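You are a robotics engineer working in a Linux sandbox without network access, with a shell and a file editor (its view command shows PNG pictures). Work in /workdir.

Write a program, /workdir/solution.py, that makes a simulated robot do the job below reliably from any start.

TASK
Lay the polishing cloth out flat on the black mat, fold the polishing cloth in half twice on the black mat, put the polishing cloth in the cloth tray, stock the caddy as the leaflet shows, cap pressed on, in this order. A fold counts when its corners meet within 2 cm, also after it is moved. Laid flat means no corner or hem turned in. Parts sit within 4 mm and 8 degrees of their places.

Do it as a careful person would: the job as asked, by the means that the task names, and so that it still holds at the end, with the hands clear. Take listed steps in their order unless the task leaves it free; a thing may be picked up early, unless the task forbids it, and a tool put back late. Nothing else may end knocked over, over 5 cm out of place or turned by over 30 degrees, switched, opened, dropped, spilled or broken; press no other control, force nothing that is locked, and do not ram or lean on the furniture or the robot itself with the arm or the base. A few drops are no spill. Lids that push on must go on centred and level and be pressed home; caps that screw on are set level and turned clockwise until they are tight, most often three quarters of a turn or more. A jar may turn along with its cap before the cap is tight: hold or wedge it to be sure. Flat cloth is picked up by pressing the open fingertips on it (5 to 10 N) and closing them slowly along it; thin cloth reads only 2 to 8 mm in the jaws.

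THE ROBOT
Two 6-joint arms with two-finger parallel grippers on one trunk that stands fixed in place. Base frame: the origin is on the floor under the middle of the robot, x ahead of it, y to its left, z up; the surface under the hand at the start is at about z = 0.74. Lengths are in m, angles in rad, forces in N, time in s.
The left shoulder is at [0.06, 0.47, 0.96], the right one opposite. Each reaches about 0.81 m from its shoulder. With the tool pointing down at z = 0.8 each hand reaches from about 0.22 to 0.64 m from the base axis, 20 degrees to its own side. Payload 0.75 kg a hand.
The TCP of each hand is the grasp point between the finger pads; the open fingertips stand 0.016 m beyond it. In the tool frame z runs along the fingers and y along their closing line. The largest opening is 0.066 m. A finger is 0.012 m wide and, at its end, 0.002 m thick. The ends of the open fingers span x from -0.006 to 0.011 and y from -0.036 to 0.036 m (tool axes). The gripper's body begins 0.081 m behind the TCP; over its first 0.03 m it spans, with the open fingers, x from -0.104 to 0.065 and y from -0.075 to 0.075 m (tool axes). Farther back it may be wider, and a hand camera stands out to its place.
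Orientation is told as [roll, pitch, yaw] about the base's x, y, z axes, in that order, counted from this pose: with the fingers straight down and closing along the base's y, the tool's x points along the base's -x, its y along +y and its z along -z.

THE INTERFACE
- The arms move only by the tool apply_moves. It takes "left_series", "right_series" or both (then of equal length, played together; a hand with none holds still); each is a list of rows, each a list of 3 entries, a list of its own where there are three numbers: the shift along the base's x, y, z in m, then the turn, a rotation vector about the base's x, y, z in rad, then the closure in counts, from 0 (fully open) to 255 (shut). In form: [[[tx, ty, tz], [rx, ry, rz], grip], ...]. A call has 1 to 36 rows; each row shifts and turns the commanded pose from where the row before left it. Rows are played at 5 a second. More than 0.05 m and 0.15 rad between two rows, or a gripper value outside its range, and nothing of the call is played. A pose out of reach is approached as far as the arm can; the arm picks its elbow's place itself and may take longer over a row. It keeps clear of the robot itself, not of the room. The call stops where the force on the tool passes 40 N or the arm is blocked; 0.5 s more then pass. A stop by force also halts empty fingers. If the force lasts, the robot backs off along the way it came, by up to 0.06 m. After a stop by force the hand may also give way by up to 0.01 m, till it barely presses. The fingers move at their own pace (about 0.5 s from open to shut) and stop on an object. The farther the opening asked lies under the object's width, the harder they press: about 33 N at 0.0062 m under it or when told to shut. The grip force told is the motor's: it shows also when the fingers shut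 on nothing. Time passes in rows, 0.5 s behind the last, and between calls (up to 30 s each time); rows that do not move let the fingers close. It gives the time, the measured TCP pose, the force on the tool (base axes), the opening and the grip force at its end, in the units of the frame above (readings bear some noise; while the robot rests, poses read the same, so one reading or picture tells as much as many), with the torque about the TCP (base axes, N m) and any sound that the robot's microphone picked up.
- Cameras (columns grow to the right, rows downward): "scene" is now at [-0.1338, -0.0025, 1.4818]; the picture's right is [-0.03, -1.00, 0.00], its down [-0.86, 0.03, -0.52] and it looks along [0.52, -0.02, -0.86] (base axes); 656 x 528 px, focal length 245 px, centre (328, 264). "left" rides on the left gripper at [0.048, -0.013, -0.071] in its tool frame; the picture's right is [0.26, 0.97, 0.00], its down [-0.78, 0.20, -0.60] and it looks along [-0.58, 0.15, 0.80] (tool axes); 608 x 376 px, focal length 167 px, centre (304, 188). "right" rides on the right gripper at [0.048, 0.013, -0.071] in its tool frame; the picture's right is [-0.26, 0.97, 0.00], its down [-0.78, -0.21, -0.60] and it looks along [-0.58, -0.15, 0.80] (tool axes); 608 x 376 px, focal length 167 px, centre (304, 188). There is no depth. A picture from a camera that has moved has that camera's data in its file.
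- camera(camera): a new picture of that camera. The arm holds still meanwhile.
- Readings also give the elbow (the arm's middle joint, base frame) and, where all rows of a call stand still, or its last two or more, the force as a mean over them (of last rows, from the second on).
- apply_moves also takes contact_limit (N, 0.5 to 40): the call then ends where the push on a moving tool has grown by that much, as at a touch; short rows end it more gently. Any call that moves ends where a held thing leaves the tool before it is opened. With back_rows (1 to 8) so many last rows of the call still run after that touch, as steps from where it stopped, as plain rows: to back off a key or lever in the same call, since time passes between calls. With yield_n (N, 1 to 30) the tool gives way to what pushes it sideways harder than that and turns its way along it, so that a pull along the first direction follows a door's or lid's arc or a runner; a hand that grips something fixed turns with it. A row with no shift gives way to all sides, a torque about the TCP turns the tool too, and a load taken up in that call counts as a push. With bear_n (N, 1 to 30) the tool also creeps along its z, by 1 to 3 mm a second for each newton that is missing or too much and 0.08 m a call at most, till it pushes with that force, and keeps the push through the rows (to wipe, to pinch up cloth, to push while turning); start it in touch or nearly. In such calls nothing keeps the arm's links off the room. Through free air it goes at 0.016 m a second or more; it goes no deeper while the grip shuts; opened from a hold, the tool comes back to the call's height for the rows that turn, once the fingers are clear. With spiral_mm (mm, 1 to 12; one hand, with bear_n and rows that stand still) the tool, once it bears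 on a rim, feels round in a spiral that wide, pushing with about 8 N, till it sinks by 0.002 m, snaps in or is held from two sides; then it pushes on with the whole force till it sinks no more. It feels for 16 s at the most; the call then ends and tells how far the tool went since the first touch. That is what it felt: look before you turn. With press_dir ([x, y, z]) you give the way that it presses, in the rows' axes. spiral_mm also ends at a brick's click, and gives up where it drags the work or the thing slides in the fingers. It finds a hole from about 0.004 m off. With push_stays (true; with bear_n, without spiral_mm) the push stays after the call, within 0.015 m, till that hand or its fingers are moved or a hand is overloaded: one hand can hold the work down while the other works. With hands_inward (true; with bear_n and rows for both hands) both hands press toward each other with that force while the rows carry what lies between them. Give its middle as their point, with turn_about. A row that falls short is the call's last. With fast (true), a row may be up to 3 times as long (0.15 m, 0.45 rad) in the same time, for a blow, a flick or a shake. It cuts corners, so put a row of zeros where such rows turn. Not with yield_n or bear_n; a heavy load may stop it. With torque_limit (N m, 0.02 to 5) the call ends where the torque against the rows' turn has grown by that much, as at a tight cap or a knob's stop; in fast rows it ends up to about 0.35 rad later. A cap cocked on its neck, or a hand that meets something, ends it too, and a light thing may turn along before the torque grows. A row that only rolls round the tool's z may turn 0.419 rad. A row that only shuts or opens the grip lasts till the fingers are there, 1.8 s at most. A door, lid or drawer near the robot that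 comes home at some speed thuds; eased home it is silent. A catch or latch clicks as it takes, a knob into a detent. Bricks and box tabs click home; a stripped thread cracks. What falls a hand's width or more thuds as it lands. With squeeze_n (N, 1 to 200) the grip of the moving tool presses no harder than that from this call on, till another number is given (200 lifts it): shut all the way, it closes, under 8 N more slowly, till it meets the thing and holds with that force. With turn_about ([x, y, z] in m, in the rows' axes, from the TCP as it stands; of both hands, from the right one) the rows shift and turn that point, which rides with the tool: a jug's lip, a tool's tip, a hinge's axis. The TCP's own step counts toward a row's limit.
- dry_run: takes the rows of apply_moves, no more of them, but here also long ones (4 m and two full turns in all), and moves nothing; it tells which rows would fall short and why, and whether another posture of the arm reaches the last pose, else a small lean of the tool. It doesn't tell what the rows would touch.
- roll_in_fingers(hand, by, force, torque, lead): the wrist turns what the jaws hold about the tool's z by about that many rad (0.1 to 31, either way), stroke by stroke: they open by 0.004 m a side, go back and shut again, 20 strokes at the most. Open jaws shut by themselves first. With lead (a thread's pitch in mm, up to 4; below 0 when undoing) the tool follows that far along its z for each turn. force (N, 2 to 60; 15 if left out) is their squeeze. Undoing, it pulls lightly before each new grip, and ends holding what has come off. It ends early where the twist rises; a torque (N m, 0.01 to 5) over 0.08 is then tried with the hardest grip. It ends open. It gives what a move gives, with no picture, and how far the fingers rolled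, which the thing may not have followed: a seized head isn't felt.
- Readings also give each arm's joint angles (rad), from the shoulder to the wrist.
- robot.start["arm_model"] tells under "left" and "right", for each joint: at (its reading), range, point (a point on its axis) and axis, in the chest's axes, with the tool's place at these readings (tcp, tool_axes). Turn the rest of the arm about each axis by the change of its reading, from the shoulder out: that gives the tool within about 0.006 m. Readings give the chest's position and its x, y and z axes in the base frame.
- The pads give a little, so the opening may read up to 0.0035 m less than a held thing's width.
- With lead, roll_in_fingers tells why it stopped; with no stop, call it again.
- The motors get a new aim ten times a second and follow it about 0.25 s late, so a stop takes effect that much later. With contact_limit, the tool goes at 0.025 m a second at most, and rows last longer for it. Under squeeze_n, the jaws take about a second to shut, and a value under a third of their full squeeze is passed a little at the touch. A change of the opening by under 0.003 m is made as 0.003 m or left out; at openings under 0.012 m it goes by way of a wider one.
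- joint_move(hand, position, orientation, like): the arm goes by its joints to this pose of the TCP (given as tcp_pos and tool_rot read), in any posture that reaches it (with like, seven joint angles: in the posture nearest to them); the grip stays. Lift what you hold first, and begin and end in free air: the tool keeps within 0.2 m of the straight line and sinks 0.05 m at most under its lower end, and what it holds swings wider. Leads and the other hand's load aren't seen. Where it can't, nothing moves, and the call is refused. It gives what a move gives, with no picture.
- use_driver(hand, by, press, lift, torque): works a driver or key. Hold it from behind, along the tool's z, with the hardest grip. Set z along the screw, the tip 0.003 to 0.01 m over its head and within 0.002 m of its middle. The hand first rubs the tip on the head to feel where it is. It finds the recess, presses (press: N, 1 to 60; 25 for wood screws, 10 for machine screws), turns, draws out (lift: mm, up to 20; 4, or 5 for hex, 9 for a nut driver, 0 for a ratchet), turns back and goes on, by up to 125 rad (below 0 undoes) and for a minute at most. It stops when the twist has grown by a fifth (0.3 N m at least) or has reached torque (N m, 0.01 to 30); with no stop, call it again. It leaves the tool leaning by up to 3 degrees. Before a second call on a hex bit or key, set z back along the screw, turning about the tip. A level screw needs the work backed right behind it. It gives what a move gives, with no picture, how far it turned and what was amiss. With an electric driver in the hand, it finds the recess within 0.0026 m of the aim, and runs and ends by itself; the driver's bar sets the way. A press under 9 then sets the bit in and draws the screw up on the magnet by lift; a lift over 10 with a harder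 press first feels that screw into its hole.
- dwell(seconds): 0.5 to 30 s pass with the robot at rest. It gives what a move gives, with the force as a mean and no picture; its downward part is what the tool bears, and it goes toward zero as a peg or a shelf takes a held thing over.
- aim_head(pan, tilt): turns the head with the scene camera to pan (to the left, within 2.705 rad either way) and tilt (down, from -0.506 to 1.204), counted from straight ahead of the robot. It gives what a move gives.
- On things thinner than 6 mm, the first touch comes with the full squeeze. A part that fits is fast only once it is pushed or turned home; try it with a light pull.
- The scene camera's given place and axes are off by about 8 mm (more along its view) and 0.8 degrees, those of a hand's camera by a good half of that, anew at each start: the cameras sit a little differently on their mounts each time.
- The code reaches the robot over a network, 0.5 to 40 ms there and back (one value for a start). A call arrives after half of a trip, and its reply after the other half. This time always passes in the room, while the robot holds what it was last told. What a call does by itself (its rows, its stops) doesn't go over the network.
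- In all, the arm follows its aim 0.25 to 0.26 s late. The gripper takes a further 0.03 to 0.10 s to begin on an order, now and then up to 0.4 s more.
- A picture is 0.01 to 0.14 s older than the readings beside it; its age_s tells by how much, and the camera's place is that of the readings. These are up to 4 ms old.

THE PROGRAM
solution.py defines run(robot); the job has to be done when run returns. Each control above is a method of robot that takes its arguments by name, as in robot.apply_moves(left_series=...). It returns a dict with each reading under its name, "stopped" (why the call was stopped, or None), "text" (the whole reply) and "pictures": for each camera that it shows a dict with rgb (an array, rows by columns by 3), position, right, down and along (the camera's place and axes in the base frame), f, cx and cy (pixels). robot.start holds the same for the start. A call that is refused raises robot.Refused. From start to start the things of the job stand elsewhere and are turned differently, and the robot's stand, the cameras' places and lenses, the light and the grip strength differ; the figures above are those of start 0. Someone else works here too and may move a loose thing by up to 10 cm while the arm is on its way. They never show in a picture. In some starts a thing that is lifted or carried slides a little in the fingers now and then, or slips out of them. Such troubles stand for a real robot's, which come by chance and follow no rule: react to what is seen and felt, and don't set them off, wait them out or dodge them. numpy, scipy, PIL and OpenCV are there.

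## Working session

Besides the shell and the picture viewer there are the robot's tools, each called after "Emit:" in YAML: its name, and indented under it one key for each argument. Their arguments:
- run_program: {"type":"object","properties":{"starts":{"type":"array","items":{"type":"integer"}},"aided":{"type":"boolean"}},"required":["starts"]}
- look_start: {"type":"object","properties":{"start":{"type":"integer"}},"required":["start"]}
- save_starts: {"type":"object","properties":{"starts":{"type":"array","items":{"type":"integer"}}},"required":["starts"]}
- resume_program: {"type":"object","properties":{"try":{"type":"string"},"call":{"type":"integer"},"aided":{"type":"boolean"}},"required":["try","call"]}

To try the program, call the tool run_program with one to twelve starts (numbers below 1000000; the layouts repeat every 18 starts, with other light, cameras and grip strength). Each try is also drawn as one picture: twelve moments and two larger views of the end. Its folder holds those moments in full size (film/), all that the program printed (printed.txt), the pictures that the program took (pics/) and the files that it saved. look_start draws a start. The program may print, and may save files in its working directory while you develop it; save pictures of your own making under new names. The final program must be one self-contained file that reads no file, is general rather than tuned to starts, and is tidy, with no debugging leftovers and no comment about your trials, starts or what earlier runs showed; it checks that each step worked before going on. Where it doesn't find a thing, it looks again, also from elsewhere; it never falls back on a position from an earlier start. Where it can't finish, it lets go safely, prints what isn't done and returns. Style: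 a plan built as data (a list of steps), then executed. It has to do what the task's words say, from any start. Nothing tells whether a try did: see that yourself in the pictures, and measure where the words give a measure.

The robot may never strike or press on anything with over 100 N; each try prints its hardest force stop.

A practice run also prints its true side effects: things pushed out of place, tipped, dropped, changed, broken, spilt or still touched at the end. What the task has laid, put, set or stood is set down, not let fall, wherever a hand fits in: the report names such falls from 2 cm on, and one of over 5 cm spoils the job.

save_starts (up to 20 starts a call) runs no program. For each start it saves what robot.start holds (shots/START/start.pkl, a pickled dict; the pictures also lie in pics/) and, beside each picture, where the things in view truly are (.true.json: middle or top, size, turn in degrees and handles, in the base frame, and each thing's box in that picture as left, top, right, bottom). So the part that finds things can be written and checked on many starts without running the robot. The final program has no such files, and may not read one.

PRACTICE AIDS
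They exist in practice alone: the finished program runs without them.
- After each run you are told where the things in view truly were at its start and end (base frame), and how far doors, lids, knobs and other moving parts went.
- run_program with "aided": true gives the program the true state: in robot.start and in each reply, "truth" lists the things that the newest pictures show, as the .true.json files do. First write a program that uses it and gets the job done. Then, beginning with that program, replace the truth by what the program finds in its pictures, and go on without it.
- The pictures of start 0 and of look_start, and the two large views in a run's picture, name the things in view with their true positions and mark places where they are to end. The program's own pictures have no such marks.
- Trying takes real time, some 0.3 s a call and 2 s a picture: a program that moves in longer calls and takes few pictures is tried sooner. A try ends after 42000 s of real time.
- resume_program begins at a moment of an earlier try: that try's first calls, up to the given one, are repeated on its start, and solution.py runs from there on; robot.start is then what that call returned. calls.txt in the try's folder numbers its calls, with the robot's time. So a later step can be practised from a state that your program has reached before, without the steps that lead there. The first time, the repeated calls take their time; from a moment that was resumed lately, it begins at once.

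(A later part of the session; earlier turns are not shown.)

```bash
cd /workdir; ls dev dev/src; wc -l dev/src/*
```

```text
dev:
build.py
c1.py
c10.py
c11.py
c12.py
c13.py
c2.py
c3.py
c4.py
c5.py
c6.py
c7.py
c8.py
c9.py
c9b.py
cl.py
cz.py
dbg.py
hs.py
lib.py
mh.py
mix.py
old
p1.py
p2.py
p3.py
p4.py
p5.py
p6.py
poses.pkl
q1.py
q2.py
q3.py
sheet.py
src
st.py
sv.py
t1.py
t2.py
t3.py
t4.py
t5.py
t6.py
vw.py
x1.py
x10.py
x11.py
x12.py
x13.py
x14.py
x15.py
x16.py
x17.py
x18.py
x19.py
x2.py
x20.py
x21.py
x22.py
x23.py
x24.py
x25.py
x26.py
x27.py
x28.py
x29.py
x3.py
x30.py
x31.py
x32.py
x33.py
x34.py
x35.py
x36.py
x37.py
x38.py
x39.py
x4.py
x40.py
x41.py
x42.py
x5.py
x6.py
x7.py
x8.py
x9.py
xc.py
xh.py
xu.py
y1.py
y2.py
yc.py
zl.py
zoom.py

dev/src:
00_base.py
10_arm.py
20_calib.py
25_survey.py
30_see.py
40_cloth.py
45_fold.py
50_things.py
55_plan.py
60_stock.py
   82 dev/src/00_base.py
  327 dev/src/10_arm.py
  206 dev/src/20_calib.py
   94 dev/src/25_survey.py
  145 dev/src/30_see.py
  245 dev/src/40_cloth.py
  165 dev/src/45_fold.py
  265 dev/src/50_things.py
  131 dev/src/55_plan.py
  281 dev/src/60_stock.py
 1941 total
```

```bash
cd /workdir; cat dev/src/00_base.py dev/src/10_arm.py
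```

```text
"""Fold the polishing cloth, put it in its tray and stock the cleaning caddy."""
import itertools
from dataclasses import dataclass
from operator import itemgetter

import cv2
import numpy as np
from scipy import ndimage
from scipy.optimize import least_squares
from scipy.spatial.transform import Rotation

TABLE = 0.74
MAT_TOP = TABLE + 0.002
MAT_SIDE = 0.42
UP = np.array([0.0, 0.0, 1.0])
HANDS = ("left", "right")
first_item = itemgetter(0)


class Failed(Exception):
    """A step that did not work."""


# ---------------------------------------------------------------- geometry

def rot_z(a):
    c, s = np.cos(a), np.sin(a)
    return np.array([[c, -s, 0.0], [s, c, 0.0], [0.0, 0.0, 1.0]])


def rot_y(a):
    c, s = np.cos(a), np.sin(a)
    return np.array([[c, 0.0, s], [0.0, 1.0, 0.0], [-s, 0.0, c]])


def turn(vector):
    return cv2.Rodrigues(np.asarray(vector, float))[0]


def turn_vector(matrix):
    return Rotation.from_matrix(matrix).as_rotvec()


def unit(v):
    v = np.asarray(v, float)
    return v / max(np.linalg.norm(v), 1e-12)


def wrap(a):
    return (a + np.pi) % (2 * np.pi) - np.pi


def bearing(v):
    return np.arctan2(v[1], v[0])


def heading(a):
    return np.array([np.cos(a), np.sin(a), 0.0])


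def quarters(yaw):
    """The four ways of a square turned by `yaw`: back, right, ahead, left."""
    return np.array([heading(yaw + k * np.pi / 2) for k in (2, 3, 0, 1)])


def at_height(p, z):
    return np.array([p[0], p[1], z])


def apart(a, b):
    """Level distance of two places."""
    return float(np.hypot(a[0] - b[0], a[1] - b[1]))


FINGERS_DOWN = np.diag([-1.0, 1.0, -1.0])


def tool_axes(yaw, lean=0.0):
    """Fingers closing level, across the way `yaw`, and leaning that way by `lean`."""
    return rot_z(yaw) @ rot_y(-lean) @ FINGERS_DOWN


# ---------------------------------------------------------------- arms

UPPER_ARM = np.array([0.05955, 0.0, 0.3])
FOREARM = 0.3
HAND_LENGTH = 0.1997
JOINT_LOW = np.array([-3.0, -1.75, 0.36, -3.0, -1.75, -2.98])
JOINT_HIGH = np.array([3.0, 1.19, 3.04, 3.0, 2.12, 2.98])
JOINT_PLAY = np.array([2.0, 8.5, 6.0, 1.0, 2.0, 3.5]) * 1e-3
JOINT_STIFFNESS = np.array([90.0, 205.0, 265.0, 45.0, 105.0, 20.0])
ARM_ERROR_SPREAD = np.r_[[0.008] * 3, [0.006] * 2, 0.015, 0.008, 0.008, [0.04] * 3,
                         [0.006] * 3, [0.006] * 3]
NO_ERROR = np.zeros(len(ARM_ERROR_SPREAD))
OPENING = 0.066
FINGERTIP = np.array([0.0035, 0.0, 0.016])
# The hand as balls in the tool's frame: x, y, z, radius. A finger's y counts from its pad.
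FINGER_BALLS = np.array([[0.003, 0.001, 0.011, 0.005], [0.003, 0.004, -0.002, 0.007],
                         [0.002, 0.008, -0.020, 0.011], [0.0, 0.013, -0.042, 0.018],
                         [0.0, 0.016, -0.066, 0.022]])
HAND_BALLS = np.array([[0.0, 0.048, -0.100, 0.030], [0.0, -0.048, -0.100, 0.030],
                       [0.0, 0.0, -0.105, 0.038], [0.052, 0.0, -0.078, 0.022],
                       [-0.050, 0.0, -0.135, 0.030], [-0.095, 0.012, -0.125, 0.032],
                       [-0.095, -0.012, -0.125, 0.032], [0.0, 0.0, -0.150, 0.040]])


def read_axes(angles):
    return Rotation.from_euler("xyz", angles).as_matrix() @ FINGERS_DOWN


def picture_axes(picture):
    u, _, v = np.linalg.svd(np.stack([picture["right"], picture["down"], picture["along"]], 1))
    return u @ v


class Arm:
    """Kinematics of one arm. `error` holds the shoulder's shift and tilt, the joints'
    offsets and the shift and turn of the camera's mount."""

    def __init__(self, name, start):
        self.name = name
        self.side = 1 if name == "left" else -1
        self.shoulder = np.add(start["chest position"], start["arm_model"][name]["point"][1])
        self.error = NO_ERROR
        self.lead = np.zeros(6)
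        self.push = np.zeros(6)
        self.grip = 0
        self.read(start)
        picture = start["pictures"][name]
        place, axes = self.forward(self.joints, NO_ERROR)
        self.mount = axes.T @ (picture["position"] - place), axes.T @ picture_axes(picture)

    def read(self, reply):
        q, s = reply[self.name + "_joint angles"], -self.side
        self.joints = self.refine(np.array([s * q[0], q[1], q[3], s * q[4], q[5], s * q[6]]),
                                  reply[self.name + "_tcp_pos"],
                                  read_axes(reply[self.name + "_tool_rot"]))
        self.width = reply[self.name + "_width"]
        self.force = np.array(reply[self.name + "_contact_force"])

    def refine(self, joints, place, axes):
        """Coarse joint readings, sharpened by the pose read with them."""
        def miss(q):
            p, r = self.forward(q, NO_ERROR)
            return np.r_[p - place, 0.2 * turn_vector(r @ axes.T)]
        now = miss(joints)
        slope = np.stack([(miss(joints + d) - now) / 1e-5 for d in 1e-5 * np.eye(6)], 1)
        return joints - np.linalg.solve(slope.T @ slope + 1e-3 * np.eye(6), slope.T @ now)

    def chain(self, joints, error=None):
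        """Elbow, wrist and the tool's axes."""
        e = self.error if error is None else error
        q = joints + e[5:11]
        waist = turn([e[3], e[4], 0.0]) @ rot_z(q[0])
        elbow = self.shoulder + e[:3] + waist @ rot_y(q[1]) @ UPPER_ARM
        forearm = waist @ rot_y(q[1] + q[2])
        axes = forearm @ rot_z(q[3]) @ rot_y(q[4]) @ rot_z(q[5])
        return elbow, elbow + FOREARM * forearm[:, 2], axes

    def forward(self, joints, error=None):
        _, wrist, axes = self.chain(joints, error)
        return wrist + HAND_LENGTH * axes[:, 2], axes

    def camera_pose(self, joints, error=None):
        e = self.error if error is None else error
        place, axes = self.forward(joints, e)
        return place + axes @ (self.mount[0] + e[11:14]), axes @ turn(e[14:17]) @ self.mount[1]

    def inverse(self, place, axes, near=None):
        """Joint readings for a true pose, the wrist unrolled or else nearest to `near`."""
        e = self.error
        base = turn([e[3], e[4], 0.0])
        wrist = base.T @ (place - HAND_LENGTH * axes[:, 2] - self.shoulder - e[:3])
        upper, span = np.linalg.norm(UPPER_ARM), np.linalg.norm(wrist)
        cosine = (span ** 2 - upper ** 2 - FOREARM ** 2) / (2 * upper * FOREARM)
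        if abs(cosine) >= 1:
            return None
        bend, crook = np.arccos(cosine), np.arctan2(UPPER_ARM[0], UPPER_ARM[2])
        waist = bearing(wrist)
        lift = (np.arctan2(np.hypot(wrist[0], wrist[1]), wrist[2]) - crook
                - np.arctan2(FOREARM * np.sin(bend), upper + FOREARM * cosine))
        m = (base @ rot_z(waist) @ rot_y(lift + bend + crook)).T @ axes
        roll, pitch = np.arctan2(m[1, 2], m[0, 2]), np.arccos(np.clip(m[2, 2], -1, 1))
        options = []
        for r, p in ((roll, pitch), (wrap(roll + np.pi), -pitch)):
            rest = (rot_z(r) @ rot_y(p)).T @ m
            options.append(np.array([waist, lift, bend + crook, r, p, bearing(rest[:, 0])]) - e[5:11])
        best = min(options, key=lambda q: abs(q[3] - (0.0 if near is None else near[3])))
        return best if (best > JOINT_LOW).all() and (best < JOINT_HIGH).all() else None

    @property
    def pose(self):
        return self.forward(self.joints)

    @property
    def place(self):
        return self.pose[0]

    @property
    def tip(self):
        place, axes = self.pose
        return place + axes @ FINGERTIP

    def give(self, force, offset):
        """How far the soft joints give when the tool's point `offset` pushes with `force`."""
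        poses = [self.forward(self.joints + d) for d in np.r_[np.zeros((1, 6)), 1e-5 * np.eye(6)]]
        points = np.array([place + axes @ offset for place, axes in poses])
        return (points[1:] - points[0]) @ force / 1e-5 / JOINT_STIFFNESS

    def balls(self, joints, width):
        """Middles and radii of balls that fill the fingers, the hand and the forearm."""
        elbow, wrist, axes = self.chain(joints)
        finger = FINGER_BALLS + [0.0, width / 2, 0.0, 0.0]
        hand = np.r_[finger, finger * [1, -1, 1, 1], HAND_BALLS]
        middles = wrist + (hand[:, :3] + [0.0, 0.0, HAND_LENGTH]) @ axes.T
        return np.r_[middles, np.linspace(wrist, elbow, 6)], np.r_[hand[:, 3], [0.05] * 6]

    def outward(self, place):
        return bearing(np.asarray(place)[:2] - self.shoulder[:2])

    def strain(self, pose):
        """Grows as a pose nears full stretch, a straight wrist or a joint's end."""
        q = self.inverse(*pose)
        if q is None or q[2] < 0.42:
            return np.inf
        return (4 * max(0.0, 0.75 - q[2]) + 4 * max(0.0, 0.4 - q[4]) + 0.2 * abs(q[3])
                + max(0.0, abs(q[5]) - 2.2))

    def within_reach(self, point, axes, offset=FINGERTIP):
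        """The pose with the tool's point `offset` at `point`, leaning outward if it has to."""
        hinge = np.cross(heading(self.outward(point)), UP)
        for elbow, lean in itertools.product((0.55, 0.4), np.arange(0.0, 1.0, 0.03)):
            leaning = turn(lean * hinge) @ axes
            joints = self.inverse(point - leaning @ offset, leaning)
            if joints is not None and joints[2] > elbow:
                return point - leaning @ offset, leaning
        raise Failed(f"a place is out of the {self.name} arm's reach")


def gap_between(a, b):
    """The least gap of two sets of balls."""
    return float((np.linalg.norm(a[0][:, None] - b[0], axis=2) - a[1][:, None] - b[1]).min())


def closure(width):
    return int(round(np.clip(255 * (1 - width / OPENING), 0, 255)))


def blend(a, b, share):
    return a[0] + share * (b[0] - a[0]), turn(share * turn_vector(b[1] @ a[1].T)) @ a[1]


def steps_between(a, b, pace):
    """Rows needed from one pose to the next at `pace` metres a row."""
    spin = np.linalg.norm(turn_vector(b[1] @ a[1].T))
    return max(np.linalg.norm(b[0] - a[0]) / pace, spin / min(0.11, 6 * pace))


class Rig:
    """The robot, moved in true poses."""

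    def __init__(self, robot):
        self.robot = robot
        self.arms = {name: Arm(name, robot.start) for name in HANDS}
        self.left, self.right = self.arms["left"], self.arms["right"]
        self.scene_error = np.zeros(6)
        self.snaps = 0

    def call(self, control, **arguments):
        try:
            reply = getattr(self.robot, control)(**arguments)
        except self.robot.Refused as refusal:
            raise Failed(f"the robot refused a move ({refusal})") from None
        self.snaps += "snap" in reply["text"].partition("heard:")[2].partition("\n")[0]
        for arm in self.arms.values():
            arm.read(reply)
            if reply["stopped"]:
                arm.push, arm.lead = np.zeros(6), np.zeros(6)
        return reply

    def rows(self, arm, path):
        """Rows along a joint path, led by the joints' friction."""
        rows, before = [], arm.joints
        aim = arm.forward(before + arm.lead, NO_ERROR)
        for joints in path:
            arm.lead = np.clip(arm.lead + 8 * (joints - before), -JOINT_PLAY, JOINT_PLAY)
            place, axes = arm.forward(joints + arm.lead, NO_ERROR)
            shift, spin = place - aim[0], turn_vector(axes @ aim[1].T)
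            share = min(1.0, 0.0495 / (np.linalg.norm(shift) + 1e-9),
                        0.148 / (np.linalg.norm(spin) + 1e-9))
            rows.append([(share * shift).tolist(), (share * spin).tolist(), arm.grip])
            aim, before = (aim[0] + share * shift, turn(share * spin) @ aim[1]), joints
        return rows

    def play(self, paths, **options):
        """Runs joint paths of equal length; tells why they were stopped, if they were."""
        series = {arm.name + "_series": self.rows(arm, path) for arm, path in paths.items()}
        for first in range(0, len(next(iter(series.values()))), 36):
            part = {name: rows[first:first + 36] for name, rows in series.items()}
            stopped = self.call("apply_moves", **part, **options)["stopped"]
            if stopped:
                return stopped
        return None

    def follow(self, routes, pace=0.025, **options):
        """Straight lines through each arm's poses, the arms keeping in step."""
        poses = {arm: [arm.pose] + list(route) for arm, route in routes.items()}
        paths = {arm: [arm.joints] for arm in routes}
        for leg in range(len(next(iter(routes.values())))):
            count = max(steps_between(p[leg], p[leg + 1], pace) for p in poses.values())
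            count = max(1, int(np.ceil(count - 0.05)))
            for (arm, p), k in itertools.product(poses.items(), range(1, count + 1)):
                joints = arm.inverse(*blend(p[leg], p[leg + 1], k / count), near=paths[arm][-1])
                if joints is None and k == count:
                    raise Failed(f"a place is out of the {arm.name} arm's reach")
                paths[arm].append(paths[arm][-1] if joints is None else joints)
        return self.play({arm: path[1:] for arm, path in paths.items()}, **options)

    def settle(self, goals, within=0.001, tries=4):
        """Corrects what the soft joints have left undone."""
        for _ in range(tries):
            off = {arm: [goal] for arm, goal in goals.items()
                   if steps_between(arm.pose, goal, within) > 1}
            if not off or self.follow(off):
                break

    def swing(self, goals, pace=0.04):
        """Goes by the joints, through free air."""
        ends = {arm: arm.inverse(*goal) for arm, goal in goals.items()}
        if any(end is None for end in ends.values()):
            raise Failed("a place is out of reach")
        plain = {arm: end for arm, end in ends.items() if min(arm.joints[4], end[4]) > 0.12}
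        count = 1
        for arm, end in plain.items():
            poses = [arm.forward(q) for q in np.linspace(arm.joints, end, 9)]
            longest = max(steps_between(a, b, pace) for a, b in zip(poses, poses[1:]))
            count = max(count, int(np.ceil(8 * longest)))
        if plain and self.play({arm: np.linspace(arm.joints, end, count + 1)[1:] for arm, end in plain.items()}):
            raise Failed("a hand was stopped on its way")
        for arm, end in ends.items():
            if arm not in plain or np.abs(arm.joints - end).max() > 0.3:
                self.take_posture(arm, end)

    def take_posture(self, arm, joints):
        place, axes = arm.forward(joints, NO_ERROR)
        q, s, before = joints.tolist(), -arm.side, arm.joints
        self.call("joint_move", hand=arm.name, position=place.tolist(),
                  orientation=Rotation.from_matrix(axes @ FINGERS_DOWN).as_euler("xyz").tolist(),
                  like=[s * q[0], q[1], 0.0, q[2], s * q[3], q[4], s * q[5]])
        arm.lead = JOINT_PLAY * np.sign(joints - before)
        if np.linalg.norm(arm.place - arm.forward(joints)[0]) > 0.04:
            raise Failed(f"the {arm.name} arm did not arrive")

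    def stand(self, closures, **options):
        """Rows that only work the fingers."""
        series = {}
        for arm, values in closures.items():
            series[arm.name + "_series"] = [[[0, 0, 0], [0, 0, 0], int(v)] for v in values]
            arm.grip = int(values[-1])
        return self.call("apply_moves", **series, **options)

    def bear(self, forces, offset=FINGERTIP):
        """Aims the joints so far beyond where they are that the tools push straight, without drift."""
        series = {}
        for arm, force in forces.items():
            push = arm.give(force, offset)
            old, new = (arm.forward(arm.joints + q, NO_ERROR) for q in (arm.push, push))
            count = int(np.ceil(steps_between(old, new, 0.006))) + 1
            row = [((new[0] - old[0]) / count).tolist(), (turn_vector(new[1] @ old[1].T) / count).tolist(), arm.grip]
            series[arm], arm.push = [row] * count, push
        length = max(map(len, series.values())) + 2
        return self.call("apply_moves", **{
            arm.name + "_series": rows + [[[0, 0, 0], [0, 0, 0], arm.grip]] * (length - len(rows))
            for arm, rows in series.items()})["stopped"]

    def press(self, arms, force, offset=FINGERTIP):
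        """Comes down from just above a surface till each tool bears on it with about `force`."""
        asked = dict.fromkeys(arms, 0.0)
        missing = dict.fromkeys(arms, force + 2.0)
        for _ in range(6):
            asked = {arm: asked[arm] + missing[arm] for arm in missing}
            if self.bear({arm: -value * UP for arm, value in asked.items()}, offset):
                raise Failed("a hand struck something")
            missing = {arm: force - arm.force[2] for arm in asked if abs(force - arm.force[2]) > 0.2 * force}
            if not missing:
                break

    def ease(self, arms):
        self.bear({arm: np.zeros(3) for arm in arms})

    def nudge(self, shifts, closures=None, rows=2):
        """Shifts the commanded poses, whatever the hands touch, while the fingers go to `closures`."""
        series = {}
        for arm, shift in shifts.items():
            last = arm.grip if closures is None else closures
            grips, arm.grip = np.linspace(arm.grip, last, rows + 1)[1:], last
            series[arm.name + "_series"] = [[(shift / rows).tolist(), [0, 0, 0], int(g)] for g in grips]
        return self.call("apply_moves", **series)["stopped"]

    def open_to(self, arms, width):
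        self.stand({arm: [closure(width)] * 2 for arm in arms})

    def look(self, arm=None):
        """A picture from a hand's camera, or else from the head's."""
        name = arm.name if arm else "scene"
        picture = self.robot.camera(camera=name)["pictures"][name]
        return View(self, arm, picture)
```

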